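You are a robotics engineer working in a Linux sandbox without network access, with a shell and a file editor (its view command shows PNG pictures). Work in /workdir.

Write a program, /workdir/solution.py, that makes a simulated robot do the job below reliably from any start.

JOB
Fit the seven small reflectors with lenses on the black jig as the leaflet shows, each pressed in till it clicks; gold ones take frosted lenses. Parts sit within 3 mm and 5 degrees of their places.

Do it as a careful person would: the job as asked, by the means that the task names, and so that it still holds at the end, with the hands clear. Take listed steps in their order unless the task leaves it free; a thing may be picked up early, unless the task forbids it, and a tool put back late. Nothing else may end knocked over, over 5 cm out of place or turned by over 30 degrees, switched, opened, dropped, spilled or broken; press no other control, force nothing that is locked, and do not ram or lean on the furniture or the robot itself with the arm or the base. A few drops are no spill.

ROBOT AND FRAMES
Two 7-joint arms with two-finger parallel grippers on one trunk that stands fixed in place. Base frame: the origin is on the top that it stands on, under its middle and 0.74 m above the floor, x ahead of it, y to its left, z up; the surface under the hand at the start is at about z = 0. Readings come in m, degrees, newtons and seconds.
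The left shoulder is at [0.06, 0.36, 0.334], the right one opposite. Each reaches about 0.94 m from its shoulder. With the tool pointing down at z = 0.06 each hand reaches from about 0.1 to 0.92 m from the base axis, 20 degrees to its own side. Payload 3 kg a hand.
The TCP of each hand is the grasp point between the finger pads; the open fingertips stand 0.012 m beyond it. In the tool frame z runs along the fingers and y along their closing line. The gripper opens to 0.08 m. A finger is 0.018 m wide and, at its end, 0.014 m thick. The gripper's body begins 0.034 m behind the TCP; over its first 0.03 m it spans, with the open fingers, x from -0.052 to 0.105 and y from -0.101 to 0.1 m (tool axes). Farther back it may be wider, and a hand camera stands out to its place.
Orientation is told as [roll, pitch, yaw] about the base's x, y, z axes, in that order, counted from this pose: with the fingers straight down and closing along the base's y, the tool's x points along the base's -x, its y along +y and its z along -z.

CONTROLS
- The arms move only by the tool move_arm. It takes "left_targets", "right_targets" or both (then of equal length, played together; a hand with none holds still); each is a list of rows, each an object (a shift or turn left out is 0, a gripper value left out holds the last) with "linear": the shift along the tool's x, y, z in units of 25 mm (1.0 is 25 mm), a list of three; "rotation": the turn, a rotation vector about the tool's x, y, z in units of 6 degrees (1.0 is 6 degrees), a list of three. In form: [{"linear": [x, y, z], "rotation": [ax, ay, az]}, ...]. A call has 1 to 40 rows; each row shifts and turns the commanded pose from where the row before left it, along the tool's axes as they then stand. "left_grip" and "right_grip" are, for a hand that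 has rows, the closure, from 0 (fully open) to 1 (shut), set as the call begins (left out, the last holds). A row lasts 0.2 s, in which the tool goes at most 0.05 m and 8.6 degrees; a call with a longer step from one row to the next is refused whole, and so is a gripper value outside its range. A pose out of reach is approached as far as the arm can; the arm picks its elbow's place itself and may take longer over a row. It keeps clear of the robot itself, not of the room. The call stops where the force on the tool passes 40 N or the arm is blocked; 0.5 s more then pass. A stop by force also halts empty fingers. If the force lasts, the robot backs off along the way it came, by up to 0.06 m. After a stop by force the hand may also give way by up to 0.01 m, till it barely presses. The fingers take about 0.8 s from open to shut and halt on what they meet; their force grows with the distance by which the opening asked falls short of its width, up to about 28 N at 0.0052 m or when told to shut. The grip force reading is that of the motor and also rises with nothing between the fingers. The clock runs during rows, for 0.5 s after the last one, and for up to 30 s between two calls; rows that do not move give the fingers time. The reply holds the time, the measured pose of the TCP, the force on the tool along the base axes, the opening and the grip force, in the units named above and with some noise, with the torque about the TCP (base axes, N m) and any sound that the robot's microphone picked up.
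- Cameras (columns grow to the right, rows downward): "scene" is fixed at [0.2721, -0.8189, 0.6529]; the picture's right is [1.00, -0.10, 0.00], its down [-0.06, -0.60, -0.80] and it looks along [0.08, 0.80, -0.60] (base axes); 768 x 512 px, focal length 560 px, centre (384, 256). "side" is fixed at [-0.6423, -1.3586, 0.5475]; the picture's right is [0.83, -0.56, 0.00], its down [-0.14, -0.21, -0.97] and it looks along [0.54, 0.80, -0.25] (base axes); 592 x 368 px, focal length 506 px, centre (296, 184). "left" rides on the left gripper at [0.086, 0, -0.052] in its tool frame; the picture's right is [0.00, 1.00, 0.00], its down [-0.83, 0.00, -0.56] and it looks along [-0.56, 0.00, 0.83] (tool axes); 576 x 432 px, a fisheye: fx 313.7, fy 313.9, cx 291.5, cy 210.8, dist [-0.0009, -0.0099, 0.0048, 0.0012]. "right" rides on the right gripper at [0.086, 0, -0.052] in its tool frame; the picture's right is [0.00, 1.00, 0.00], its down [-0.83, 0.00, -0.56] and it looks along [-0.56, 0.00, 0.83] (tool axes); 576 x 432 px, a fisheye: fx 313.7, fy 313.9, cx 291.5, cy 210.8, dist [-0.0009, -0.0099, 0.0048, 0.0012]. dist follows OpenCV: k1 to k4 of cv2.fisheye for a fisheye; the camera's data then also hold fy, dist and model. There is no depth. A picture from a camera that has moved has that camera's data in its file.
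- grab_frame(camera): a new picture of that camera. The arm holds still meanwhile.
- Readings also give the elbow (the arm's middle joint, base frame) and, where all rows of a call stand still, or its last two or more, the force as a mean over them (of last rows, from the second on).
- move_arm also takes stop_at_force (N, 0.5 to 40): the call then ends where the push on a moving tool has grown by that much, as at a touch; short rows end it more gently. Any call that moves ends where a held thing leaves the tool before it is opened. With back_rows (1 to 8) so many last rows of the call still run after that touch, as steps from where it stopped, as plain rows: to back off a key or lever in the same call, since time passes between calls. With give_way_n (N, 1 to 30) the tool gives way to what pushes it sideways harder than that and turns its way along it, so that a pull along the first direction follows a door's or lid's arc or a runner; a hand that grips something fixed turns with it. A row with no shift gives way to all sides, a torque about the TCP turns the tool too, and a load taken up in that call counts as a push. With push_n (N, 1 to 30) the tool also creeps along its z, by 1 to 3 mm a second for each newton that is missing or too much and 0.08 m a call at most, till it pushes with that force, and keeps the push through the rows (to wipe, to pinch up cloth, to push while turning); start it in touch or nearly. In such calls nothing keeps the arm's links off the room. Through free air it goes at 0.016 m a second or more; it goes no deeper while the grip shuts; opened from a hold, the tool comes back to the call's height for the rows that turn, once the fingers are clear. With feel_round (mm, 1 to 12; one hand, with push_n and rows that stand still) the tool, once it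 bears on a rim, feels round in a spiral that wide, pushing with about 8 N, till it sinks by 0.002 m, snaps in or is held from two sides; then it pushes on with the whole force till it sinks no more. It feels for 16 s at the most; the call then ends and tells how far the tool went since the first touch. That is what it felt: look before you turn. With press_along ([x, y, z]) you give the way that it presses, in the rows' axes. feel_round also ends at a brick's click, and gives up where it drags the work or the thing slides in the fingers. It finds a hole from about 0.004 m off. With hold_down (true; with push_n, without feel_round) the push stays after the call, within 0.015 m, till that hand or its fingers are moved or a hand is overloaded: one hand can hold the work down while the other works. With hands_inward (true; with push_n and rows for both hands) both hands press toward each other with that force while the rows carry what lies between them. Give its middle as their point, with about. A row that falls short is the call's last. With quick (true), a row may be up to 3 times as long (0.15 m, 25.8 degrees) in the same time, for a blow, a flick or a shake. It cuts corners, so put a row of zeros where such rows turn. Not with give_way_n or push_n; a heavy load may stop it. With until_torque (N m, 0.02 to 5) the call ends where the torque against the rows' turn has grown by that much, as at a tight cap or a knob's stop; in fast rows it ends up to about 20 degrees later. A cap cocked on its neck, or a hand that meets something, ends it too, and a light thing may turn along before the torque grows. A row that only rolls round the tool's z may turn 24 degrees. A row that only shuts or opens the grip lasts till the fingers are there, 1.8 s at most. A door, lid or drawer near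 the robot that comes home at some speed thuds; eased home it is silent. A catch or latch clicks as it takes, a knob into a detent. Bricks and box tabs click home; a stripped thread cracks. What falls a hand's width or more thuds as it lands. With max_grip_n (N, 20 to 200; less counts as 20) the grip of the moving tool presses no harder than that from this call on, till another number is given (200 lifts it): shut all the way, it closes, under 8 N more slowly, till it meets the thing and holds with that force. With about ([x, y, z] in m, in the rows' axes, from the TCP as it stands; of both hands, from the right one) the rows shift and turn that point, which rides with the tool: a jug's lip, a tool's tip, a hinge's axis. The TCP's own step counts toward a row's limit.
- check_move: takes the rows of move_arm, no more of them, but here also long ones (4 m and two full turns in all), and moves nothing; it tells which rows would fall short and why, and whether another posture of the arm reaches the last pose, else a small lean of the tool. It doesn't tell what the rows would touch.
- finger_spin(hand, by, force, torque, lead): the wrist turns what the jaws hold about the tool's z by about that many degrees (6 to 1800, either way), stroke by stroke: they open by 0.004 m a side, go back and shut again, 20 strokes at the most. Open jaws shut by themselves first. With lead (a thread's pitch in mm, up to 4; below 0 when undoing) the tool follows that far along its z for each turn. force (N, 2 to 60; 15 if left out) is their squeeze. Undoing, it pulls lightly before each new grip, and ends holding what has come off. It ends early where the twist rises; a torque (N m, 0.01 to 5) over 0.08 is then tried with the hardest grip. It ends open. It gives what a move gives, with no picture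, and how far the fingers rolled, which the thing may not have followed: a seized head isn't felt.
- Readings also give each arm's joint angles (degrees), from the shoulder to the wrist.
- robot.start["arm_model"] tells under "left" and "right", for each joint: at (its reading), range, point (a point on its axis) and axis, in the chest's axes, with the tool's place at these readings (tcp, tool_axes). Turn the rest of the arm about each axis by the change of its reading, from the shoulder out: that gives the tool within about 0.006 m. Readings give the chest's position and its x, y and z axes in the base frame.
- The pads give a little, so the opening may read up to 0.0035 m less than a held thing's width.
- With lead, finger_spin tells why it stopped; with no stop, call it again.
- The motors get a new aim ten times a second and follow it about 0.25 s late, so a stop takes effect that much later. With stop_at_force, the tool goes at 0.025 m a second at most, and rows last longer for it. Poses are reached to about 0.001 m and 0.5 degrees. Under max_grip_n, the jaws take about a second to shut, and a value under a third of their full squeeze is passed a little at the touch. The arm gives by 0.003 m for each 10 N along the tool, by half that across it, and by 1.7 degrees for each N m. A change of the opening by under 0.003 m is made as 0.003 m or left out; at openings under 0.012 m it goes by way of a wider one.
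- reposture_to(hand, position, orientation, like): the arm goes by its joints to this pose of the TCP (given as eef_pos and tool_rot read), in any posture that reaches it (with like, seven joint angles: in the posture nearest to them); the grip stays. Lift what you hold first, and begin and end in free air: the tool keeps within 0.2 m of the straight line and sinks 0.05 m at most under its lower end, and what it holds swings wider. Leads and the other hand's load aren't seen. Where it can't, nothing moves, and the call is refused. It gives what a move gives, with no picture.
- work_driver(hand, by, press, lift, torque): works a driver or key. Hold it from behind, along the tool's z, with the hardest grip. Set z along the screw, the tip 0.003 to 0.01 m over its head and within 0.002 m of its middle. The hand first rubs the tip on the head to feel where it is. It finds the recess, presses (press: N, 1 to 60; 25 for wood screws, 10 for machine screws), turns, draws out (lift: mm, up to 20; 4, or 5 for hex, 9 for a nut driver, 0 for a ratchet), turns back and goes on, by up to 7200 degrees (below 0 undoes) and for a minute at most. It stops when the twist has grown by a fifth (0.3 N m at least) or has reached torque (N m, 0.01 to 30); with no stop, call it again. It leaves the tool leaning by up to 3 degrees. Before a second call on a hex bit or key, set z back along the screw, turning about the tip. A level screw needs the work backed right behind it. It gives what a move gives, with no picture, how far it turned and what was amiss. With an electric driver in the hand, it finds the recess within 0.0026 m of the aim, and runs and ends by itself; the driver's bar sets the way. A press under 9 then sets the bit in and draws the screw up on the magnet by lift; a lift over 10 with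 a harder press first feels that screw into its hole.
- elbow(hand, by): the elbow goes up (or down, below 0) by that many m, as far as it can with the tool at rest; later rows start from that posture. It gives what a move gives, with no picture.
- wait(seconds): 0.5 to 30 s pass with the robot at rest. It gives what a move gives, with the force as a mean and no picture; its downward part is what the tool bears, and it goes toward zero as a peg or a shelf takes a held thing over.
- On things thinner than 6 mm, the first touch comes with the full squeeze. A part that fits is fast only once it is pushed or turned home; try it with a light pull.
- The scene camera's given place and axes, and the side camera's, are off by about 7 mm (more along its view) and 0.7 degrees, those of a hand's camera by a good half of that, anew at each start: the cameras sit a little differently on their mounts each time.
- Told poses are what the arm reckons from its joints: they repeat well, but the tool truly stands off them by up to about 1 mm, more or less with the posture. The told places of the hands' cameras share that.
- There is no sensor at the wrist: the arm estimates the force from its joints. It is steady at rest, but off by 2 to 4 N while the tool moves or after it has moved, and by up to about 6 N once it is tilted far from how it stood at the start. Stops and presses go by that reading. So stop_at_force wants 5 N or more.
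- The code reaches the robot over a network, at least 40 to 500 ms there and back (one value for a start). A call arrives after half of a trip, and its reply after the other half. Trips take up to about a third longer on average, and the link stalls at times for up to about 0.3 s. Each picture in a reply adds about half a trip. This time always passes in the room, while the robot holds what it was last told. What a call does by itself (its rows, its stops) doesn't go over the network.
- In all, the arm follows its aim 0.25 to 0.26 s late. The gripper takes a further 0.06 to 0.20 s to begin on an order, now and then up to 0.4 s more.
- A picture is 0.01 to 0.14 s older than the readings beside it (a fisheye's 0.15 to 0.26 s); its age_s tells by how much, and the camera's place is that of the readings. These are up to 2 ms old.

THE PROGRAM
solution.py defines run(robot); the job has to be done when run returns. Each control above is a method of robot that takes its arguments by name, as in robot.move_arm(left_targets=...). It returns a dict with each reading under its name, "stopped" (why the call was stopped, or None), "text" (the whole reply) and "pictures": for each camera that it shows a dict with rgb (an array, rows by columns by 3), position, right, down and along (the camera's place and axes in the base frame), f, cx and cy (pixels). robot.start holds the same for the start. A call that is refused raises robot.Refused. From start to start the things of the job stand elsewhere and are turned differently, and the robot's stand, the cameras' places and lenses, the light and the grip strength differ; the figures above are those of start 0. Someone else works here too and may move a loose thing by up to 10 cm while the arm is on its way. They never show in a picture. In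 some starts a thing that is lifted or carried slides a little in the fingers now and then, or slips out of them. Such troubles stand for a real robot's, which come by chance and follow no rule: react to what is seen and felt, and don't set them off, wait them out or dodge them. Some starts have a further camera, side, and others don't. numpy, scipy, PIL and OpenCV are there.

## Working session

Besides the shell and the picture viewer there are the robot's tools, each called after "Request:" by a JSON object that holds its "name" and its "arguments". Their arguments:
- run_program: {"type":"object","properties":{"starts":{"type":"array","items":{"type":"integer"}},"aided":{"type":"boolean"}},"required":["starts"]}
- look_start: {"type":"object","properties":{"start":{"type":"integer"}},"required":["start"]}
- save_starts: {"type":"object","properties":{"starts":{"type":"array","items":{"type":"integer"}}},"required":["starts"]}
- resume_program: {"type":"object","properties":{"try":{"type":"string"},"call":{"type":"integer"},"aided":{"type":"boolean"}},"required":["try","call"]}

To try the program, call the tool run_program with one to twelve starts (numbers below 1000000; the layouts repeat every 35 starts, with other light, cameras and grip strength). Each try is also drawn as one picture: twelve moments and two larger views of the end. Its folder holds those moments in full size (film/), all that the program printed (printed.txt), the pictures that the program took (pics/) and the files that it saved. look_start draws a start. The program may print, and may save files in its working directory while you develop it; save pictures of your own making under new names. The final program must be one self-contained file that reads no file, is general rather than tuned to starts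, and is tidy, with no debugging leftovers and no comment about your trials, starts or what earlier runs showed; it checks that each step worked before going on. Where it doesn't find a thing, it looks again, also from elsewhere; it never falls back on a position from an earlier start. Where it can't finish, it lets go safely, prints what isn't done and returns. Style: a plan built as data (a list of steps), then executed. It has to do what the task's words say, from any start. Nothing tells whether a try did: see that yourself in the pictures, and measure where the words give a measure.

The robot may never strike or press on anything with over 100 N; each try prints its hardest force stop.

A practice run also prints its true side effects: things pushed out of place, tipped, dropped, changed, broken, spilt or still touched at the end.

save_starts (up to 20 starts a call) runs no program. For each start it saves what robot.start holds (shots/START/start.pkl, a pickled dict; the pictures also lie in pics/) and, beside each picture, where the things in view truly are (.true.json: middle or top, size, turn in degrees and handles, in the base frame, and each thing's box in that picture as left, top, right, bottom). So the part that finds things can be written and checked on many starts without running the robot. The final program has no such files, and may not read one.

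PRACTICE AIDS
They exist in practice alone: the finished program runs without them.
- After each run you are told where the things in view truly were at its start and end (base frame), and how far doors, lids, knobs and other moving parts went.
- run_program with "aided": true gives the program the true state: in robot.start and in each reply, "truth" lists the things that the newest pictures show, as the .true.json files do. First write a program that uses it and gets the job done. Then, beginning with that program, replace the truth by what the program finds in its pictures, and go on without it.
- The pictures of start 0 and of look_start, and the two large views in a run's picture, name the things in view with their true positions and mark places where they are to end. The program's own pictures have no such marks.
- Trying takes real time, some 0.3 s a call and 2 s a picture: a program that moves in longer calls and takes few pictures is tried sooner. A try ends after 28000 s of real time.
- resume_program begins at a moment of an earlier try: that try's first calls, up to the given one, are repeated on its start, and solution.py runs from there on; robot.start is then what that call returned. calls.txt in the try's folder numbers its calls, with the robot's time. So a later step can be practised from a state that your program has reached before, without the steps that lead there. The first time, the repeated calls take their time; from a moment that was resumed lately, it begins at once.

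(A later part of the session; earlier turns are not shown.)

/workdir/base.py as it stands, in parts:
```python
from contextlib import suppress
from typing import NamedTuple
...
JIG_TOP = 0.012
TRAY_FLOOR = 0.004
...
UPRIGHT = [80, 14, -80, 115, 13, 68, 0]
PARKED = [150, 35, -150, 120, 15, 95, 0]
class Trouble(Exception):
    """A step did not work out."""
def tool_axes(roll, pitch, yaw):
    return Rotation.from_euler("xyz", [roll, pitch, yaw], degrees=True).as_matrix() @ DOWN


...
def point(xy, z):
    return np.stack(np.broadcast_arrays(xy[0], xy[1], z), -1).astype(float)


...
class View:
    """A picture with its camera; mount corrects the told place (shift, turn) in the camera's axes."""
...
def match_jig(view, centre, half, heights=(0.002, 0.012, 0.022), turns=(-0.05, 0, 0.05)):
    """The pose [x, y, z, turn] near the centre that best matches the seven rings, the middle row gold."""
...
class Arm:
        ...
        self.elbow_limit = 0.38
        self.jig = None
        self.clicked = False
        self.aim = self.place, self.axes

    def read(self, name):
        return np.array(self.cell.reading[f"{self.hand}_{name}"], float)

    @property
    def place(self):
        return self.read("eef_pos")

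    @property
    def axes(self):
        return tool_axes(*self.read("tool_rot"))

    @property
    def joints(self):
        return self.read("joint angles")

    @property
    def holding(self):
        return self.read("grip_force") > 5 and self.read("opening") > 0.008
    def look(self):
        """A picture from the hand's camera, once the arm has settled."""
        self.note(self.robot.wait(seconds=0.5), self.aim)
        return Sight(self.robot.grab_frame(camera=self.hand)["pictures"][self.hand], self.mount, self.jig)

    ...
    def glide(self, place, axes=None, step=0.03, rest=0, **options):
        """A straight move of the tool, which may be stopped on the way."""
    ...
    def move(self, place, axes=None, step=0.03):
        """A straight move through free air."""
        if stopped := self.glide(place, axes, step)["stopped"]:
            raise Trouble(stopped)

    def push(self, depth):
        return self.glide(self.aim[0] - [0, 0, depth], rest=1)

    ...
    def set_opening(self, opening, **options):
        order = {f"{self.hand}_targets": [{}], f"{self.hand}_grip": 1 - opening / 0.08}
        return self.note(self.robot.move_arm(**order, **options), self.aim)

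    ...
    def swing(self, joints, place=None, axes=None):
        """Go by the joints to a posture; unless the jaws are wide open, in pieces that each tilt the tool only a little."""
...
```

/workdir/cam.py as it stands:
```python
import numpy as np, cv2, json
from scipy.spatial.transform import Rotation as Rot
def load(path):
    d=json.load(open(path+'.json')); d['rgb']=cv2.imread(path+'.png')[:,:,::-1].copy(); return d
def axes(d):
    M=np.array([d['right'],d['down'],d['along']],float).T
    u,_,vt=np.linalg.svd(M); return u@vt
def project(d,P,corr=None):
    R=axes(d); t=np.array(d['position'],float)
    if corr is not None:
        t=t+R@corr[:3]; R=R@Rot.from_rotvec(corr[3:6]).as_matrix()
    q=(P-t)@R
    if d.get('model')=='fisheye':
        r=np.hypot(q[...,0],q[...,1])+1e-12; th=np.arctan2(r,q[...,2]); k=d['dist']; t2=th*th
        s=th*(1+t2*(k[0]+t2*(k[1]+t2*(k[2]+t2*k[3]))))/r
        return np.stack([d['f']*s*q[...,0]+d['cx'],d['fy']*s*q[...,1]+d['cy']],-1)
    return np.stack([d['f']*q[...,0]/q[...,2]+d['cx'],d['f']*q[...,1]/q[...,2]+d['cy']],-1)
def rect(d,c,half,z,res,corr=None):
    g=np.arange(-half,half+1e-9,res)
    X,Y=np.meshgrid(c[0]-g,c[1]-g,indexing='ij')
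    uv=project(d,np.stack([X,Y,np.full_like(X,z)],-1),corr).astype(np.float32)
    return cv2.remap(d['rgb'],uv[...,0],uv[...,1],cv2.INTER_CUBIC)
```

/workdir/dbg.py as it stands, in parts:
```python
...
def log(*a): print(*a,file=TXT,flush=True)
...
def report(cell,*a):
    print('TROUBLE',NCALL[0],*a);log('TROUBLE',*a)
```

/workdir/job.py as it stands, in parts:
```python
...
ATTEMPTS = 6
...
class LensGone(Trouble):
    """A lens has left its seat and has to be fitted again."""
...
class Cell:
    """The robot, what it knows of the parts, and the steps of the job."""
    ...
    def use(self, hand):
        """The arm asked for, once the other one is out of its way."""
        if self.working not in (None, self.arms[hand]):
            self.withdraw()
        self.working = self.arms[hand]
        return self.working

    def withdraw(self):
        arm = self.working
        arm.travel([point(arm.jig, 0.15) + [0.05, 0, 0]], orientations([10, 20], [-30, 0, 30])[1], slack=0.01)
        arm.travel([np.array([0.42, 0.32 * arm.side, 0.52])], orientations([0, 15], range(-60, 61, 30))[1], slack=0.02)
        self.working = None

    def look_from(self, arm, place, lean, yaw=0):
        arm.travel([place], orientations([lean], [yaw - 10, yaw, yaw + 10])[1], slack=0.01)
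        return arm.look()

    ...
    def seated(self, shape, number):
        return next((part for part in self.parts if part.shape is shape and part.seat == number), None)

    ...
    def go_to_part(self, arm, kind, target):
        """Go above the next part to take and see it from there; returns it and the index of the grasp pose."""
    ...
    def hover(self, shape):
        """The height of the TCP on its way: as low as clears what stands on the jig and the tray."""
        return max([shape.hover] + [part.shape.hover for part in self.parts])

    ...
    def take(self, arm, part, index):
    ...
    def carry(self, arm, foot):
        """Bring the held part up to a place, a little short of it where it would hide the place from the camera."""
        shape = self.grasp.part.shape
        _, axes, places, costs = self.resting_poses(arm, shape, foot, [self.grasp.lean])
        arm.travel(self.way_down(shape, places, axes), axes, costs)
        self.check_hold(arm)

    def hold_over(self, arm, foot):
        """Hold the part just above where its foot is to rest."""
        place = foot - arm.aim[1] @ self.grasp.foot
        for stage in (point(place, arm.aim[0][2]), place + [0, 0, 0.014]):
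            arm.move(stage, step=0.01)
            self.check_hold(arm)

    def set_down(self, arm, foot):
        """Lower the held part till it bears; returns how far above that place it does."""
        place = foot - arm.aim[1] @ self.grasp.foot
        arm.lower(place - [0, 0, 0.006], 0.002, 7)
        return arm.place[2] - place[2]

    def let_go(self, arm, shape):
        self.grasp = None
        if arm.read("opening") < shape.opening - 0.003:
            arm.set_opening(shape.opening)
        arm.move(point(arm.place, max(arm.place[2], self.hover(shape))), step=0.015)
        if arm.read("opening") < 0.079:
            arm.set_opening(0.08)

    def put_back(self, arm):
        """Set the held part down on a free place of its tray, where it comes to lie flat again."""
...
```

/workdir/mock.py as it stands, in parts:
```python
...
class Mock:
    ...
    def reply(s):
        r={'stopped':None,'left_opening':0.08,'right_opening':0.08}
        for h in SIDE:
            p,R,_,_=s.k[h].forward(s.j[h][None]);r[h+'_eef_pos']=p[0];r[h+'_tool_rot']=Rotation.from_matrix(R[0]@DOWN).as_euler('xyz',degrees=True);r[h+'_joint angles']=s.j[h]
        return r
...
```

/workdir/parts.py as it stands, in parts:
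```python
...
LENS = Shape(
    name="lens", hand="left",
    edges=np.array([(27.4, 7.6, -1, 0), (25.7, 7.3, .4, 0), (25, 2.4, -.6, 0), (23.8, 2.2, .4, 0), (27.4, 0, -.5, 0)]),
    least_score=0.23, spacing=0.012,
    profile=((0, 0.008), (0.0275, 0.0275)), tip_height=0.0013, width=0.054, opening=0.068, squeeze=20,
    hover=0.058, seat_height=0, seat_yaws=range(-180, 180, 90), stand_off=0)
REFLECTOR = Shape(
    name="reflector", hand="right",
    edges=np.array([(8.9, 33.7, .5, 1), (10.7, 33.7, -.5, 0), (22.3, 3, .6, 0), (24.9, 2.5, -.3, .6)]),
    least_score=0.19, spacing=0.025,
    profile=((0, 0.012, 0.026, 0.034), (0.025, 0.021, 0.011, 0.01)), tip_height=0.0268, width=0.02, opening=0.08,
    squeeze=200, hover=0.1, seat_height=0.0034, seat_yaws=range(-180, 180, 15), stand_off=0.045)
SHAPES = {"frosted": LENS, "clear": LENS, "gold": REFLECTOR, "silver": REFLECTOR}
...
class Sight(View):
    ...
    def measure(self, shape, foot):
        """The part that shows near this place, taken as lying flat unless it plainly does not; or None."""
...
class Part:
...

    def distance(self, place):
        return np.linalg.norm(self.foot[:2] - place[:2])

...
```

```bash
cd /workdir && cat job.py dbg.py
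```

```text
# ---------------------------------------------------------------- the job

LEANS = (0, 10, 20, 30, 35, 40, 45)
HAND_BODY = np.array([[x, y, z] for y in np.linspace(-0.1, 0.1, 21)
                      for x, z in [(-0.052, -0.048)] + [(x, -0.034) for x in (-0.052, -0.04, -0.03, -0.015, 0)]])
# Where a hand stands to look for parts: ahead of the robot, to its own side of the jig, height (m).
STATIONS = ((0.41, 0.3, 0.24), (0.35, 0.27, 0.22), (0.47, 0.27, 0.22), (0.42, 0.12, 0.2), (0.42, 0.0, 0.18),
            (0.42, 0.4, 0.22), (0.48, 0.05, 0.16), (0.36, 0.1, 0.16), (0.42, -0.12, 0.2))
ATTEMPTS = 6


class Grasp(NamedTuple):
    """A held part as it lay, the lean of the tool, and the part's foot in the tool's axes."""
    part: Part
    lean: float
    foot: np.ndarray


class LensGone(Trouble):
    """A lens has left its seat and has to be fitted again."""


def orientations(leans, yaws):
    """Rows of (lean, yaw) and their tool axes: the tool leans about the closing line of the fingers."""
    angles = np.array([(lean, yaw) for lean in leans for yaw in yaws], float)
    return angles, np.array([tool_axes(0, *pair) for pair in angles])


def grip_rise(shape, lean):
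    """The height of the TCP over the foot of a part that it holds."""
    lean = np.radians(lean)
    return np.multiply.outer(shape.tip_height + FINGERTIP * np.cos(lean) + 0.009 * np.sin(lean), [0, 0, 1])


def crowding(shape, places, axes, parts):
    """A cost for how near the hand comes to the ground and to these parts; infinite where it would touch."""
    fingers = [[x, side * (shape.opening / 2 + y), FINGERTIP]
               for x in (-0.009, 0, 0.009) for y in (0, 0.007, 0.014) for side in (-1, 1)]
    points = places[:, None] + np.r_[HAND_BODY, fingers] @ axes.transpose(0, 2, 1)
    least = points[:, :len(HAND_BODY), 2].min(1) - JIG_TOP
    for part in parts:
        offsets = points - part.foot
        aside = np.linalg.norm(offsets[..., :2], axis=-1) - np.interp(offsets[..., 2], *part.shape.profile)
        least = np.minimum(least, np.maximum(aside, offsets[..., 2] - part.shape.height).min(1))
    return np.where(least > 0.002, 4 * np.maximum(0, 1 - least / 0.008), np.inf)


class Cell:
    """The robot, what it knows of the parts, and the steps of the job."""

    def __init__(self, robot):
        self.robot, self.reading = robot, robot.start
        self.arms = {hand: Arm(self, hand) for hand in SIDE}
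        self.working = None
        self.parts = []
        self.vacated = []
        self.grasp = None
        self.poor_yaws = []

    # Getting ready

    def glimpse_jig(self, picture):
        """Find the jig roughly in a picture of the scene camera."""
        jig = match_jig(View(picture), (0.34, 0.06), (0.1, 0.2))
        for arm in self.arms.values():
            arm.jig = jig
            arm.elbow_limit = max(0.38, jig[1] + 0.4) if arm.hand == "left" else 0.6

    def stand_back(self):
        """Both arms go up out of each other's way."""
        self.glimpse_jig(self.robot.start["pictures"]["scene"])
        for arm in self.arms.values():
            arm.move(point(arm.place, 0.36))
            arm.move(np.array([0.58, 0.34 * arm.side, 0.38]), tool_axes(0, 0, 0))
            if not (arm.swing(UPRIGHT) and arm.swing(PARKED)):
                raise Trouble(f"the {arm.hand} arm did not get out of the way")

    def use(self, hand):
        """The arm asked for, once the other one is out of its way."""
        if self.working not in (None, self.arms[hand]):
            self.withdraw()
        self.working = self.arms[hand]
        return self.working

    def withdraw(self):
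        arm = self.working
        arm.travel([point(arm.jig, 0.15) + [0.05, 0, 0]], orientations([10, 20], [-30, 0, 30])[1], slack=0.01)
        arm.travel([np.array([0.42, 0.32 * arm.side, 0.52])], orientations([0, 15], range(-60, 61, 30))[1], slack=0.02)
        self.working = None

    def look_from(self, arm, place, lean, yaw=0):
        arm.travel([place], orientations([lean], [yaw - 10, yaw, yaw + 10])[1], slack=0.01)
        return arm.look()

    def calibrate(self, hand):
        """Measure the hand camera's mount and the jig from several views of the empty rings."""
        for aside in (0.25, 0.12, 0):
            arm = self.use(hand)
            wide = self.look_from(arm, np.array([0.42, arm.jig[1] + aside * arm.side, 0.3]), 25)
            jig = match_jig(wide, arm.jig[:2], (0.08, 0.13))
            jig[2] = JIG_TOP
            views = [self.look_from(arm, point(jig, 0) + offset, lean, yaw) for offset, lean, yaw in (
                ((0.03, 0, 0.13), 20, 0), ((0, 0, 0.12), 0, -75), ((0, 0, 0.12), 0, 75), ((0.02, 0, 0.06), 0, 0))]
            arm.move(point(arm.place, 0.12))
            mount, jig, _ = fit_mount(views, jig, np.zeros(6))
            mount, jig, sound = fit_mount(views + [wide], jig, mount)
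            log('CAL',hand,mount,jig,sound)
            if sound:
                arm.mount, arm.jig = mount, jig
                return
            self.withdraw()
            self.glimpse_jig(self.robot.grab_frame(camera="scene")["pictures"]["scene"])
        raise Trouble(f"the {hand} camera does not make out the jig")

    # Finding parts

    def seat(self, arm, number):
        return point(seat_places(arm.jig)[number], JIG_TOP)

    def seated(self, shape, number):
        return next((part for part in self.parts if part.shape is shape and part.seat == number), None)

    def wanted(self, kind, target):
        """The loose parts of this kind, and any of its shape that lie in the way at the target; the nearest first."""
        parts = [part for part in self.parts if part.shape is SHAPES[kind] and part.seat is None]
        parts = [part for part in parts if part.kind == kind or part.distance(target) < 0.055]
        return sorted(parts, key=lambda part: part.distance(target))

    def remember(self, found):
        for part in found:
            same = [other for other in self.parts
                    if other.shape is part.shape and other.distance(part.foot) < part.shape.spacing]
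            if all(other.seat is None for other in same):
                self.parts = [other for other in self.parts if other not in same] + [part]

    def search(self, arm, kind):
        """Look over the tray and then farther afield till all parts of this shape are accounted for."""
        shape = SHAPES[kind]
        self.parts = [part for part in self.parts if part.shape is not shape or part.seat is not None]
        for x, aside, z in STATIONS:
            y = arm.jig[1] + aside * arm.side
            with suppress(Trouble):
                self.remember(self.look_from(arm, np.array([x, y, z]), 30).spot(shape, np.array([x - 0.06, y]), 0.22))
            kinds = [part.kind for part in self.parts if part.shape is shape]
            if all(kinds.count(name) >= len(seats) for name, seats in PLACES.items() if SHAPES[name] is shape):
                break

    def go_to_part(self, arm, kind, target):
        """Go above the next part to take and see it from there; returns it and the index of the grasp pose."""
        for _ in range(ATTEMPTS):
            if not self.wanted(kind, target):
                self.search(arm, kind)
            if not self.wanted(kind, target):
                break
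            part = self.wanted(kind, target)[0]
            self.parts.remove(part)
            index = self.approach(arm, part, target)
            self.remember(arm.look().spot(part.shape, part.foot, 0.12))
            for seen in self.wanted(kind, target):
                if seen.distance(part.foot) < 0.01 and np.isfinite(self.grasp_poses(seen)[3][index]):
                    return seen, index
            log('AGAIN',kind,part.foot)
        raise Trouble(f"no {kind} {SHAPES[kind].name} is to be found")

    # Choosing poses

    def hover(self, shape):
        """The height of the TCP on its way: as low as clears what stands on the jig and the tray."""
        return max([shape.hover] + [part.shape.hover for part in self.parts])

    def way_down(self, shape, places, axes):
        """The places passed in setting a part down: short of it, above it, there."""
        above = point(places.T, self.hover(shape))
        return [above + shape.stand_off * np.cross(axes[:, :, 1], [0, 0, 1]), above, places]

    def resting_poses(self, arm, shape, foot, leans):
        """The ways of setting a part down with its foot there: (lean, yaw) rows, tool axes, TCP places, their cost."""
        angles, axes = orientations(leans, np.degrees(arm.jig[3]) + np.array(shape.seat_yaws))
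        places = foot + grip_rise(shape, angles[:, 0])
        others = [part for part in self.parts if part.distance(foot) > 0.03]
        return angles, axes, places, crowding(shape, places, axes, others)

    def grasp_poses(self, part):
        """The ways of taking a part: (lean, yaw) rows, tool axes, TCP places, their cost."""
        angles, axes = orientations(LEANS, range(-180, 180, 15))
        places = part.foot + grip_rise(part.shape, angles[:, 0])
        others = [other for other in self.parts if other.distance(part.foot) > 0.01]
        costs = crowding(part.shape, places, axes, others) + part.clutter(angles[:, 1])
        costs += sum(8 * np.cos(np.radians(angles[:, 1] - yaw)) ** 8 for yaw in self.poor_yaws)
        return angles, axes, places, costs

    def approach(self, arm, part, target):
        """Go above a part, leaning so that both it and its target can be reached; returns the grasp pose's index."""
        angles, axes, places, costs = self.resting_poses(arm, part.shape, target, LEANS)
        options = arm.postures(self.way_down(part.shape, places, axes), axes, costs)
        target_costs = {angles[index, 0]: strain for _, index, strain in options[::-1]}
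        angles, axes, places, costs = self.grasp_poses(part)
        costs += [lean / 25 + target_costs.get(lean, np.inf) for lean in angles[:, 0]]
        above = places + axes[:, :, 2] * (self.hover(part.shape) - places[:, 2:]) / axes[:, 2:, 2]
        return arm.travel([above, places], axes, costs)

    # Handling parts

    def take(self, arm, part, index):
        shape, above = part.shape, arm.aim[0]
        (lean, yaw), axes, place, _ = (rows[index] for rows in self.grasp_poses(part))
        self.poor_yaws.append(yaw)
        arm.set_opening(shape.opening)
        arm.move(place - axes[:, 2] * 0.02, step=0.01)
        arm.lower(place, 0.003, 8)
        if arm.place[2] > place[2] + 0.003:
            raise Trouble(f"the fingers met something beside the {shape.name}")
        arm.set_opening(0, max_grip_n=shape.squeeze)
        if abs(arm.read("opening") - shape.width) > 0.003:
            raise Trouble(f"the fingers missed the {shape.name}")
        self.poor_yaws.pop()
        self.parts.remove(part)
        self.vacated.append(part)
        self.grasp = Grasp(part, lean, (part.foot - arm.place) @ axes * [1, 0, 1])
        arm.move(arm.aim[0] + [0, 0, 0.008], step=0.01)
        arm.move(above, step=0.015)
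        self.check_hold(arm)

    def check_hold(self, arm):
        if not arm.holding:
            raise Trouble(f"the {self.grasp.part.shape.name} slipped out")

    def carry(self, arm, foot):
        """Bring the held part up to a place, a little short of it where it would hide the place from the camera."""
        shape = self.grasp.part.shape
        _, axes, places, costs = self.resting_poses(arm, shape, foot, [self.grasp.lean])
        arm.travel(self.way_down(shape, places, axes), axes, costs)
        self.check_hold(arm)

    def hold_over(self, arm, foot):
        """Hold the part just above where its foot is to rest."""
        place = foot - arm.aim[1] @ self.grasp.foot
        for stage in (point(place, arm.aim[0][2]), place + [0, 0, 0.014]):
            arm.move(stage, step=0.01)
            self.check_hold(arm)

    def set_down(self, arm, foot):
        """Lower the held part till it bears; returns how far above that place it does."""
        place = foot - arm.aim[1] @ self.grasp.foot
        arm.lower(place - [0, 0, 0.006], 0.002, 7)
        return arm.place[2] - place[2]

    def let_go(self, arm, shape):
        self.grasp = None
        if arm.read("opening") < shape.opening - 0.003:
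            arm.set_opening(shape.opening)
        arm.move(point(arm.place, max(arm.place[2], self.hover(shape))), step=0.015)
        if arm.read("opening") < 0.079:
            arm.set_opening(0.08)

    def put_back(self, arm):
        """Set the held part down on a free place of its tray, where it comes to lie flat again."""
        shape = self.grasp.part.shape
        arm.move(point(arm.place, self.hover(shape)), step=0.01)
        places = [part.foot for part in self.vacated if part.shape is shape and part.foot[2] < 0.007 and part.tilt < 4]
        foot = max(places[::-1], key=lambda foot: min([0.07] + [part.distance(foot) for part in self.parts]))
        self.carry(arm, foot)
        self.hold_over(arm, foot)
        self.set_down(arm, foot)

    def lay_lens(self, arm, number):
        """Put the held lens between the tabs of its seat, going by where it is seen in the fingers."""
        seat = self.seat(arm, number)
        self.carry(arm, seat)
        self.hold_over(arm, seat)
        held = arm.look().fit(LENS, arm.place + arm.axes @ self.grasp.foot, ground=JIG_TOP)
        log('INHAND',held.foot-(arm.place + arm.axes @ self.grasp.foot),held.tilt,held.score)
        if not held.real:
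            raise Trouble("the lens cannot be made out in the fingers")
        self.grasp = self.grasp._replace(foot=(held.foot - arm.place) @ arm.axes)
        self.hold_over(arm, seat)
        self.set_down(arm, seat)
        self.let_go(arm, LENS)
        lens = arm.look().measure(LENS, seat)
        if lens is None or lens.kind != held.kind != self.vacated[-1].kind or lens.distance(seat) > 0.0025 or lens.tilt > 4:
            raise Trouble("the lens does not sit in its seat")
        return lens

    def press_in(self, arm, number):
        """Put the held reflector into the lens on its seat, and push harder step by step till it clicks."""
        if self.grasp.part.tilt > 4 or self.grasp.part.foot[2] > 0.007:
            raise Trouble("the reflector may hang askew in the fingers")
        seat = self.seat(arm, number)
        self.carry(arm, seat + [0, 0, REFLECTOR.seat_height])
        lens = arm.look().measure(LENS, seat)
        if lens is None or lens.distance(seat) > 0.0035:
            raise LensGone("the lens is no longer in its seat")
        foot = point(lens.foot, JIG_TOP + REFLECTOR.seat_height)
        self.hold_over(arm, foot)
        early = self.set_down(arm, foot)
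        log('EARLY',round(early*1000,1))
        if early > 0.0022:
            raise Trouble("the reflector met the rim of its lens")
        touching = arm.aim[0]
        for _ in range(12):
            if arm.clicked or arm.read("contact_force")[2] > 33 or arm.push(0.0015)["stopped"]:
                break
        arm.move(point(touching, arm.place[2] + 0.001))
        if not arm.clicked:
            raise Trouble("the reflector did not click")
        self.let_go(arm, REFLECTOR)
        reflector = arm.look().fit(REFLECTOR, foot - [0, 0, 0.001])
        log('PRESSED',reflector.foot-seat,reflector.score,reflector.real)
        return reflector

    def fit(self, kind, number):
        """Bring a part of this kind to its seat, and see that it sits there."""
        shape = SHAPES[kind]
        arm = self.use(shape.hand)
        arm.clicked, self.poor_yaws = False, []
        seat = self.seat(arm, number) + [0, 0, shape.seat_height]
        for attempts_left in reversed(range(ATTEMPTS)):
            try:
                part, index = self.go_to_part(arm, kind, seat)
                self.take(arm, part, index)
                if part.kind != kind:
                    raise Trouble(f"a {part.kind} {shape.name} lay in the way")
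                part = self.lay_lens(arm, number) if shape is LENS else self.press_in(arm, number)
                part.seat = number
                self.parts.append(part)
                return
            except Trouble as trouble:
                report(self, kind, number, trouble)
                if self.grasp and arm.holding:
                    with suppress(Trouble):
                        self.put_back(arm)
                self.let_go(arm, shape)
                if not attempts_left or isinstance(trouble, LensGone):
                    raise
                self.search(arm, kind)


PLACES = {"frosted": (2, 1, 0), "clear": (4, 6, 3, 5), "gold": (0, 1, 2), "silver": (5, 3, 6, 4)}
PLAN = [("stand_back",), ("calibrate", "right"), ("calibrate", "left")]
PLAN += [("fit", kind, number) for kind, seats in PLACES.items() for number in seats]
PLAN += [("withdraw",)]


def run(robot):
    cell = Cell(robot)
    for action, *arguments in PLAN:
        try:
            getattr(cell, action)(*arguments)
        except Trouble as trouble:
            print('NOT DONE',action,arguments,trouble)
            if action!='fit': break

import time,pickle,sys
np.set_printoptions(linewidth=200,suppress=True,precision=4)
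LOG=[];PK=open('log.pkl','wb');TXT=open('log.txt','w')
def log(*a): print(*a,file=TXT,flush=True)
def caller():
    f=sys._getframe(2);names=[]
    while f and len(names)<7: names.append(f.f_code.co_name);f=f.f_back
    return '<'.join([n for n in names if n not in('note','_note','look','_look','<listcomp>','run','<module>','show','move','glide','<genexpr>','_swing','_run_code')][:2])
def show(arm,tag):
    x=arm.cell.reading;h=arm.hand
    log(NCALL[0],tag,'t',x['clock'],x[h+'_eef_pos'],x[h+'_tool_rot'],'F',x[h+'_contact_force'],'op',x[h+'_opening'],x[h+'_grip_force'],'STOP '+x['stopped'][28:70] if x['stopped'] else '',x.get('heard') or '','J',np.round(x[h+'_joint angles']).astype(int))
NCALL=[0]
_n=Arm.note
def _note(self,reply,aim):
    NCALL[0]+=1;r=_n(self,reply,aim);show(self,caller());return r
Arm.note=_note
def _look(self):
    self.note(self.robot.wait(seconds=0.5),self.aim);NCALL[0]+=1
    r=self.robot.grab_frame(camera=self.hand)
    v=Sight(r['pictures'][self.hand],self.mount,self.jig);v.truth=r.get('truth');v.index=len(LOG)
    g=self.cell.grasp
    LOG.append(dict(tag=caller(),hand=self.hand,truth=v.truth,mount=self.mount,jig=self.jig,place=self.place,axes=self.axes,opening=self.read('opening'),clock=self.cell.reading['clock'],position=v.picture['position'],held=g and self.place+self.axes@g.foot))
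    log('LOOK',len(LOG)-1,LOG[-1]['tag'])
    if g and v.truth:
        c=[(np.array(t['centre'])-[0,0,g.part.shape.profile[0][-1]/2]-LOG[-1]['held'],t['tilt']) for t in v.truth if 'small' in t['name'] and g.part.shape.name in t['name']]
        if c: d,t=min(c,key=lambda c:np.linalg.norm(c[0]));log('HELD',np.round(d*1000,1),t)
    pickle.dump(LOG[-1],PK);PK.flush()
    return v
Arm.look=_look
_s=Arm.swing
def _swing(self,*a):
    try: return _s(self,*a)
    except self.robot.Refused as e:
        log('REFUSED',e,np.round(self.joints),np.round(a[0]));raise
Arm.swing=_swing
def report(cell,*a):
    print('TROUBLE',NCALL[0],*a);log('TROUBLE',*a)
```

View /workdir/start0/pics/000_scene.png

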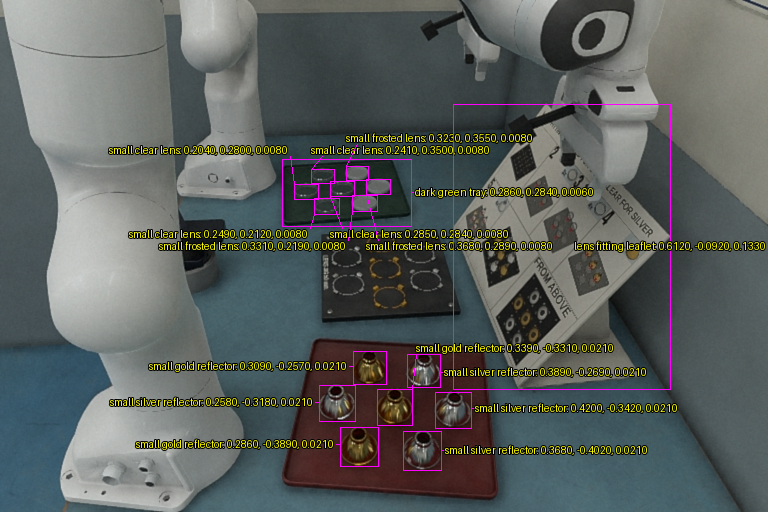

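```bash
cd /workdir && ls runs | tail -12 && ls runs/024* | head -30 && cat ds.py e6.py mv.py res0.py data.py && ls v | head -50
```

```text
020_start22
020_start23
020_start4
020_start7
021_start0
022_start0
023_start36
023_start38
023_start40
023_start43
024_start44
024_start46
runs/024_start44:
calls.txt
film
film.png
log.pkl
log.txt
pics
printed.txt
solution.py

runs/024_start46:
calls.txt
film
film.png
log.pkl
log.txt
pics
printed.txt
solution.py
exec(open("base.py").read()+open("parts.py").read())
import cam,pickle,sys,time,collections
from mont import mont
np.set_printoptions(linewidth=200,suppress=True,precision=3)
ALL=pickle.load(open('all2.pkl','rb'))
H={'lens':0.008,'reflector':0.034}
def getview(e): return Sight(cam.load(e['file']),e['mount'],e['jig'])
def things(e,name):
    true=np.round((e['jig'][:2]-[0.005,0])/0.01)*0.01+[0.005,0];off=np.r_[e['jig'][:2]-true,0]
    return [(t['name'].split()[1],np.array(t['centre'])-[0,0,H[name]/2]+off,t['tilt']) for t in e['truth'] if 'small' in t['name'] and name in t['name']]
def target(e,name):
    th=things(e,name)
    if not th: return None
    aim=e['place'].copy()
    if e['tag'].startswith('take'): aim=e['place']+e['axes'][:,2]*((0.0175 if name=='lens' else 0.044)-e['place'][2])/e['axes'][2,2]
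    if e['tag'].startswith('press') and name=='lens': aim=aim-0.045*np.cross(e['axes'][:,1],[0,0,1])
    t=min(th,key=lambda t:np.linalg.norm(t[1][:2]-aim[:2]))
    return t if np.linalg.norm(t[1][:2]-aim[:2])<0.02 else None
def crop(e,v,foot,circles=(),half=80,sc=2,gain=1.5):
    c=v.project(foot+[0,0,0.012]).round().astype(int)
    im=cv2.copyMakeBorder(cv2.imread(e['file']+'.png'),300,300,300,300,0)[c[1]+300-half:c[1]+300+half,c[0]+300-half:c[0]+300+half]
    im=cv2.resize((255*np.clip(im/255*gain,0,1)**0.8).astype(np.uint8),None,fx=sc,fy=sc,interpolation=cv2.INTER_CUBIC)
    for pts in circles:
        for p in (v.project(pts)-c+half+.5)*sc-.5: cv2.circle(im,tuple((p*16).round().astype(int)),12,(0,255,0),-1,cv2.LINE_AA,4)
    return im
from ds import *
from multiprocessing import Pool
def one(e):
    tag=e['tag'][:3]
    shape=LENS if e['hand']=='left' or tag=='pre' else REFLECTOR
    if tag=='pre' and e['place'][2]<0.09: return
    t=target(e,shape.name)
    if not t: return
    v=getview(e);st=t[1]+np.r_[RANDOM.normal(0,0.001,2),0]
    p=v.fit(shape,st,0) if tag=='lay' else v.measure(shape,st)
    if p is None: return (tag,t[0]),np.full(8,np.nan)
    o=getattr(p,'other',p)
    return (tag,t[0]),np.r_[(p.foot-t[1])*1000,p.tilt-t[2],p.score,o.score-p.score,o.tilt,(o.foot[2]-t[1][2])*1000]
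E=[e for e in ALL if e['tag'][:3] in('tak','fit','lay','pre','com')]
G=collections.defaultdict(list)
for r in Pool(2).map(one,E):
    if r: G[r[0]].append(r[1])
for k in sorted(G):
    r=np.array(G[k]);n=len(r);r=r[np.isfinite(r[:,0])];h=np.hypot(*r[:,:2].T)
    print(k,len(r),n,'xy rms %.2f max %.1f | z %.1f..%.1f | tilt max %.1f | score %.2f..%.2f | free gain %.2f tilt %.1f z %.1f..%.1f'%(np.sqrt((h**2).mean()),h.max(),r[:,2].min(),r[:,2].max(),abs(r[:,3]).max(),r[:,4].min(),r[:,4].max(),r[:,5].max(),r[:,6].max(),r[:,7].min(),r[:,7].max()))
import data,pickle,sys,numpy as np
for run in sys.argv[1:]:
    L=data.readlog(run);seen=[]
    print(run)
    for k,e in enumerate(L):
        for t in e['truth'] or []:
            if 'small' not in t['name']: continue
            c=np.array(t['centre'])
            if np.linalg.norm(c[:2]-e['place'][:2])<0.03 and c[2]>0.025 and e['held'] is not None: continue
            if any(n==t['name'] and np.linalg.norm(c-p)<0.003 for n,p in seen): continue
            seen.append((t['name'],c))
            onseat=e['jig'] is not None and abs(c[:2]-e['jig'][:2]).max()<0.085 and t['tilt']==0
            if k>10 and not onseat: print('  ',k,e['tag'],t['name'],c,t['tilt'])

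MODEL={'left': {'at': [7.86, -4.99, 4.96, 130.17, 0.5, 54.83, 12.39], 'range': [[-164.0, 164.0], [-99.0, 99.0], [-164.0, 164.0], [6.0, 174.0], [-164.0, 164.0], [-33.0, 179.0], [-209.0, 119.0]], 'point': [[0.06, 0.36, 0.0], [0.06, 0.36, 0.0], [0.0328, 0.3638, 0.3148], [0.1129, 0.3455, 0.322], [0.4655, 0.2666, 0.1681], [0.4655, 0.2666, 0.1681], [0.5514, 0.2476, 0.061]], 'axis': [[0.0, 0.0, -1.0], [0.1368, 0.9906, 0.0], [0.0861, -0.0119, -0.9962], [0.2215, 0.9751, 0.0075], [-0.7979, 0.1768, 0.5763], [0.2167, 0.9762, 0.0004], [0.0004, -0.0005, 1.0]], 'slides': [False, False, False, False, False, False, False], 'tcp': [0.5514, 0.2476, -0.039], 'tool_axes': [[-1.0, 0.0022, 0.0004], [0.0022, 1.0, 0.0005], [-0.0004, 0.0005, -1.0]]}, 'right': {'at': [13.44, 8.28, 5.93, 115.47, -1.07, 56.35, 19.91], 'range': [[-164.0, 164.0], [-99.0, 99.0], [-164.0, 164.0], [6.0, 174.0], [-164.0, 164.0], [-33.0, 179.0], [-209.0, 119.0]], 'point': [[0.06, -0.36, 0.0], [0.06, -0.36, 0.0], [0.1042, -0.3494, 0.3127], [0.1812, -0.3223, 0.3009], [0.5252, -0.1995, 0.1565], [0.5252, -0.1995, 0.1565], [0.6079, -0.1696, 0.0494]], 'axis': [[0.0, 0.0, 1.0], [-0.2325, 0.9726, 0.0], [0.14, 0.0335, 0.9896], [-0.3306, 0.9436, 0.0149], [0.7824, 0.2829, -0.5548], [-0.3405, 0.9403, -0.0007], [-0.0005, -0.0009, -1.0]], 'slides': [False, False, False, False, False, False, False], 'tcp': [0.6079, -0.1697, -0.0506], 'tool_axes': [[-1.0, 0.0001, 0.0005], [0.0001, 1.0, -0.0009], [-0.0005, -0.0009, -1.0]]}}
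CAL={'left': [[-0.005458254242128301, -0.000599854068903427, 0.010925700608931286, -0.0047743552094470666, -0.005945883611809319, 0.0018324778846150567], [0.3539789224131853, -0.02013460005252177, 0.011547289770921586, -0.0013351114921466031]], 'right': [[-0.0005406542282179029, -0.001738357670469003, 0.0027335019693301653, -0.004650338339441939, 0.0027887426913550347, 0.00837852388497168], [0.3549625593681385, -0.020301155230937413, 0.012317539166089676, -0.0008606642437937222]]}
T=[{'name': 'small clear lens', 'centre': [0.241, 0.35, 0.008]}, {'name': 'small clear lens', 'centre': [0.285, 0.284, 0.008]}, {'name': 'small frosted lens', 'centre': [0.323, 0.355, 0.008]}, {'name': 'small frosted lens', 'centre': [0.368, 0.289, 0.008]}, {'name': 'small frosted lens', 'centre': [0.331, 0.219, 0.008]}, {'name': 'small clear lens', 'centre': [0.204, 0.28, 0.008]}, {'name': 'small clear lens', 'centre': [0.249, 0.212, 0.008]}, {'name': 'small silver reflector', 'centre': [0.389, -0.269, 0.021]}, {'name': 'small silver reflector', 'centre': [0.258, -0.318, 0.021]}, {'name': 'small gold reflector', 'centre': [0.309, -0.257, 0.021]}, {'name': 'small gold reflector', 'centre': [0.339, -0.331, 0.021]}, {'name': 'small gold reflector', 'centre': [0.286, -0.389, 0.021]}, {'name': 'small silver reflector', 'centre': [0.42, -0.342, 0.021]}, {'name': 'small silver reflector', 'centre': [0.368, -0.402, 0.021]}, {'name': 'lens fitting leaflet', 'centre': [0.612, -0.092, 0.133]}, {'name': 'dark green tray', 'centre': [0.286, 0.284, 0.006]}]
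def resume(robot):
    robot.start.setdefault('arm_model',MODEL)
    if 'left_eef_pos' not in robot.start: robot.start.update(robot.wait(seconds=0.5))
    cell=Cell(robot);L,R=cell.arms['left'],cell.arms['right'];R.elbow_limit=0.6
    for h,a in cell.arms.items(): a.mount,a.jig=map(np.array,CAL[h])
    return cell,L,R
"""python data.py runs/X...: copies the hand pictures of these runs to ds/ and indexes them in all.pkl"""
import pickle,glob,json,sys,os,shutil,numpy as np
def readlog(run):
    f=open(run+'/log.pkl','rb');L=[]
    while True:
        try: x=pickle.load(f)
        except EOFError: return L
        L+=x if isinstance(x,list) else [x]
def entries(run):
    log=readlog(run)
    files={h:sorted(glob.glob(f'{run}/pics/*_{h}.json'),key=lambda f:int(f.split('/')[-1].split('_')[0])) for h in ('left','right')}
    files={h:[f for f in fs if not f.split('/')[-1].startswith('000_')] for h,fs in files.items()}
    final={}
    for e in log: final[e['hand']]=(e['mount'],e['jig'])
    for n,e in enumerate(log):
        fs=files[e['hand']]
        for k,f in enumerate(fs):
            if np.allclose(json.load(open(f))['position'],e['position']):
                e['file']=f[:-5];del fs[:k+1];break
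        else: continue
        e['run']=run.split('/')[1];e['n']=n
        e['mount'],e['jig']=final[e['hand']]
        yield e
if __name__=='__main__':
    ALL=pickle.load(open('all2.pkl','rb')) if os.path.exists('all2.pkl') else []
    for r in sys.argv[1:]:
        name=r.split('/')[1];ALL=[e for e in ALL if e['run']!=name];os.makedirs('ds/'+name,exist_ok=True)
        for e in entries(r):
            f=f"ds/{name}/{e['n']}"
            for x in('.png','.json'): shutil.copy(e['file']+x,f+x)
            e['file']=f;ALL.append(e)
    pickle.dump(ALL,open('all2.pkl','wb'));print(len(ALL))
a.png
b.png
c.png
e4.pkl
m0.png
m1.png
m2.png
```

```bash
cd /workdir && mkdir -p bak && cp base.py parts.py job.py dbg.py bak/ && python - <<'EOF'
s=open('job.py').read()

s=s.replace('''class LensGone(Trouble):
    """A lens has left its seat and has to be fitted again."""


''','')

s=s.replace('''        self.grasp = None
        self.poor_yaws = []

    # Getting ready

    def glimpse_jig(self, picture):
        """Find the jig roughly in a picture of the scene camera."""
        jig = match_jig(View(picture), (0.34, 0.06), (0.1, 0.2))
        for arm in self.arms.values():
            arm.jig = jig
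            arm.elbow_limit = max(0.38, jig[1] + 0.4) if arm.hand == "left" else 0.6

    def stand_back(self):
        """Both arms go up out of each other's way."""
        self.glimpse_jig(self.robot.start["pictures"]["scene"])
        for arm in self.arms.values():
            arm.move(point(arm.place, 0.36))
            arm.move(np.array([0.58, 0.34 * arm.side, 0.38]), tool_axes(0, 0, 0))
            if not (arm.swing(UPRIGHT) and arm.swing(PARKED)):
                raise Trouble(f"the {arm.hand} arm did not get out of the way")
''','''        self.grasp = None
        self.poor_yaws = []
        self.glimpse_jig(self.arms.values(), robot.start)

    # Getting ready

    def glimpse_jig(self, arms, reply):
        """Find the jig roughly in the scene camera's picture."""
        jig = match_jig(View(reply["pictures"]["scene"]), (0.34, 0.06), (0.1, 0.2))
        for arm in arms:
            arm.jig = jig
            arm.elbow_limit = max(0.38, jig[1] + 0.4) if arm.hand == "left" else 0.6

    def stand_back(self, hand):
        """The arm goes up out of the other one's way."""
        arm = self.arms[hand]
        arm.move(point(arm.place, 0.36))
        arm.move(np.array([0.58, 0.34 * arm.side, 0.38]), tool_axes(0, 0, 0))
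        if not (arm.swing(UPRIGHT) and arm.swing(PARKED)):
            raise Trouble(f"the {hand} arm did not get out of the way")
''')
s=s.replace('''            self.glimpse_jig(self.robot.grab_frame(camera="scene")["pictures"]["scene"])''','''            self.glimpse_jig([arm], self.robot.grab_frame(camera="scene"))''')

s=s.replace('''            log('AGAIN',kind,part.foot)
''','''            log('AGAIN',kind,part.foot)
            self.poor_yaws.append(arm.read("tool_rot")[2])
''')
s=s.replace('''        self.poor_yaws.append(yaw)
        arm.set_opening(shape.opening)
''','''        self.poor_yaws.append(yaw)
        if arm.read("opening") > shape.opening + 0.003:
            arm.set_opening(shape.opening)
''')

i=s.index('    def put_back(self, arm):')
s=s[:i]+'''    def put_back(self, arm):
        """Set the held part down on a free place of its tray, where it comes to lie flat again."""
        shape = self.grasp.part.shape
        places = [part.foot for part in self.vacated if part.shape is shape and part.lies_low]
        arm.glide(point(arm.place, self.hover(shape)), step=0.01)
        if places:
            foot = max(places[::-1], key=lambda foot: min([0.07] + [part.distance(foot) for part in self.parts]))
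            with suppress(Trouble):
                self.carry(arm, foot)
                self.hold_over(arm, foot)
        if arm.holding:
            self.set_down(arm, point(arm.place + arm.axes @ self.grasp.foot, TRAY_FLOOR))

    def lay_lens(self, arm, kind, number):
        """Put the held lens between the tabs of its seat, going by where it is seen in the fingers."""
        seat = self.seat(arm, number)
        self.carry(arm, seat)
        self.hold_over(arm, seat)
        held = arm.look().fit(LENS, arm.place + arm.axes @ self.grasp.foot, ground=JIG_TOP)
        log('INHAND',held.foot-(arm.place + arm.axes @ self.grasp.foot),held.tilt,held.score)
        if not held.real:
            raise Trouble("the lens cannot be made out in the fingers")
        self.grasp = self.grasp._replace(foot=(held.foot - arm.place) @ arm.axes)
        self.hold_over(arm, seat)
        self.set_down(arm, seat)
        self.let_go(arm, LENS)
        lens = arm.look().measure(LENS, seat)
        log('LAID',lens and (lens.foot-seat,lens.tilt,lens.score,lens.white))
        if lens is None or lens.kind != kind or lens.distance(seat) > 0.0025 or lens.tilt > 4:
            raise Trouble("the lens does not sit in its seat")
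        return lens

    def press_in(self, arm, number):
        """Put the held reflector into the lens on its seat, and push harder step by step till it clicks."""
        if not self.grasp.part.lies_low:
            raise Trouble("the reflector may hang askew in the fingers")
        seat = self.seat(arm, number)
        self.carry(arm, seat + [0, 0, REFLECTOR.seat_height])
        lens = arm.look().measure(LENS, seat)
        if lens is None or lens.distance(seat) > 0.0035:
            self.parts.remove(self.seated(LENS, number))
            raise Trouble("the lens is no longer in its seat")
        foot = point(lens.foot, JIG_TOP + REFLECTOR.seat_height)
        self.hold_over(arm, foot)
        arm.clicked = False
        early = self.set_down(arm, foot)
        log('EARLY',round(early*1000,1))
        if early > 0.0022 and not arm.clicked:
            raise Trouble("the reflector met the rim of its lens")
        touching = arm.aim[0]
        for _ in range(12):
            if arm.clicked or arm.read("contact_force")[2] > 33 or arm.push(0.0015)["stopped"]:
                break
        arm.glide(point(touching, arm.place[2] + 0.001))
        if not arm.clicked:
            raise Trouble("the reflector did not click")
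        self.let_go(arm, REFLECTOR)
        reflector = arm.look().fit(REFLECTOR, foot - [0, 0, 0.001])
        log('PRESSED',reflector.foot-seat,reflector.score,reflector.real)
        return reflector

    # The steps

    def fit(self, kind, number):
        """Bring a part of this kind to its seat, and see that it sits there."""
        shape = SHAPES[kind]
        if shape is REFLECTOR and not self.seated(LENS, number):
            raise Trouble("there is no lens on its seat")
        arm = self.use(shape.hand)
        part, index = self.go_to_part(arm, kind, self.seat(arm, number) + [0, 0, shape.seat_height])
        self.take(arm, part, index)
        if part.kind != kind:
            raise Trouble(f"a {part.kind} {shape.name} lay in the way")
        part = self.lay_lens(arm, kind, number) if shape is LENS else self.press_in(arm, number)
        part.seat = number
        self.parts.append(part)
        self.poor_yaws = []

    def inspect(self):
        arm = self.use("right")
        for offset,lean,yaw in (((0.05,0,0.2),20,0),((0.0,-0.04,0.2),20,-50),((0.0,0.04,0.2),20,50)):
            self.look_from(arm, point(arm.jig, 0) + offset, lean, yaw)

    def recover(self):
        """Put back what is still held, let go and rise; loose parts may have moved, so they are looked for anew."""
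        if arm := self.working:
            shape = LENS if arm.hand == LENS.hand else REFLECTOR
            with suppress(Trouble, self.robot.Refused):
                if self.grasp and arm.holding:
                    self.put_back(arm)
                self.let_go(arm, shape)
            self.forget(shape)


# ---------------------------------------------------------------- the plan

PLACES = {"frosted": (2, 1, 0), "clear": (4, 6, 3, 5), "gold": (0, 1, 2), "silver": (5, 3, 6, 4)}
LENS_FOR = {"gold": "frosted", "silver": "clear"}
PREPARING = [("stand_back", "left"), ("stand_back", "right"), ("calibrate", "right"), ("calibrate", "left")]
FITTING = [("fit", kind, number) for kind, seats in PLACES.items() for number in seats]
PLAN = PREPARING + FITTING + [("inspect",), ("withdraw",)]


def groundwork(cell, step):
    """The steps that have to be done again before this one can be."""
    if step in FITTING and step[1] in LENS_FOR and not cell.seated(LENS, step[2]):
        return [("fit", LENS_FOR[step[1]], step[2])]
    return []


def run(robot):
    cell, steps, failures = Cell(robot), list(PLAN), Counter()
    while steps:
        step = action, *arguments = steps.pop(0)
        try:
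            getattr(cell, action)(*arguments)
        except (Trouble, robot.Refused) as trouble:
            report(cell, step, trouble)
            cell.recover()
            failures[step] += 1
            again = groundwork(cell, step) + [step]
            if all(failures[each] < ATTEMPTS for each in again):
                steps[:0] = again
            elif step in PREPARING:
                print(f"Not done: nothing is fitted, as {trouble}.")
                return
            else:
                print(f"Not done: {' '.join(map(str, step))}, as {trouble}.")
'''
s=s.replace('''    def search(self, arm, kind):
        """Look over the tray and then farther afield till all parts of this shape are accounted for."""
        shape = SHAPES[kind]
        self.parts = [part for part in self.parts if part.shape is not shape or part.seat is not None]
''','''    def forget(self, shape):
        self.parts = [part for part in self.parts if part.shape is not shape or part.seat is not None]

    def search(self, arm, kind):
        """Look over the tray and then farther afield till all parts of this shape are accounted for."""
        shape = SHAPES[kind]
        self.forget(shape)
''')
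s=s.replace('''    def withdraw(self):
        arm = self.working
''','''    def withdraw(self):
        arm = self.working
''')
open('job.py','w').write(s)

p=open('parts.py').read()
p=p.replace('''    def distance(self, place):
''','''    @property
    def lies_low(self):
        """Whether it lies flat on a tray or the table."""
        return self.tilt < 4 and self.foot[2] < 0.007

    def distance(self, place):
''')
open('parts.py','w').write(p)
b=open('base.py').read()
b=b.replace("from contextlib import suppress","from collections import Counter\nfrom contextlib import suppress")
open('base.py','w').write(b)
EOF
cat base.py parts.py dbg.py job.py > solution.py && python -c "
import ast;ast.parse(open('/workdir/solution.py').read())" && python - <<'EOF'
import pickle
L=pickle.load(open('/workdir/layouts.pkl','rb'))
print(type(L), len(L))
x=L[0] if not isinstance(L,dict) else L[list(L)[0]]
print(str(x)[:600])
EOF
```

```text
<class 'dict'> 35
{'jig': array([ 0.352, -0.005,  0.012,  0.   ]), 'things': [{'name': 'small clear lens', 'centre': [0.241, 0.35, 0.008], 'size': [0.055, 0.055, 0.008], 'yaw': -86.0, 'tilt': 0, 'foot_top_z': [0.004, 0.012], 'box': [311, 169, 334, 183]}, {'name': 'small clear lens', 'centre': [0.285, 0.284, 0.008], 'size': [0.055, 0.055, 0.008], 'yaw': -86.0, 'tilt': 0, 'foot_top_z': [0.004, 0.012], 'box': [330, 181, 354, 196]}, {'name': 'small frosted lens', 'centre': [0.323, 0.355, 0.008], 'size': [0.055, 0.055, 0.008], 'yaw': -86.0, 'tilt': 0, 'foot_top_z': [0.004, 0.012], 'box': [346, 166, 368, 180]}, {'nam
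```

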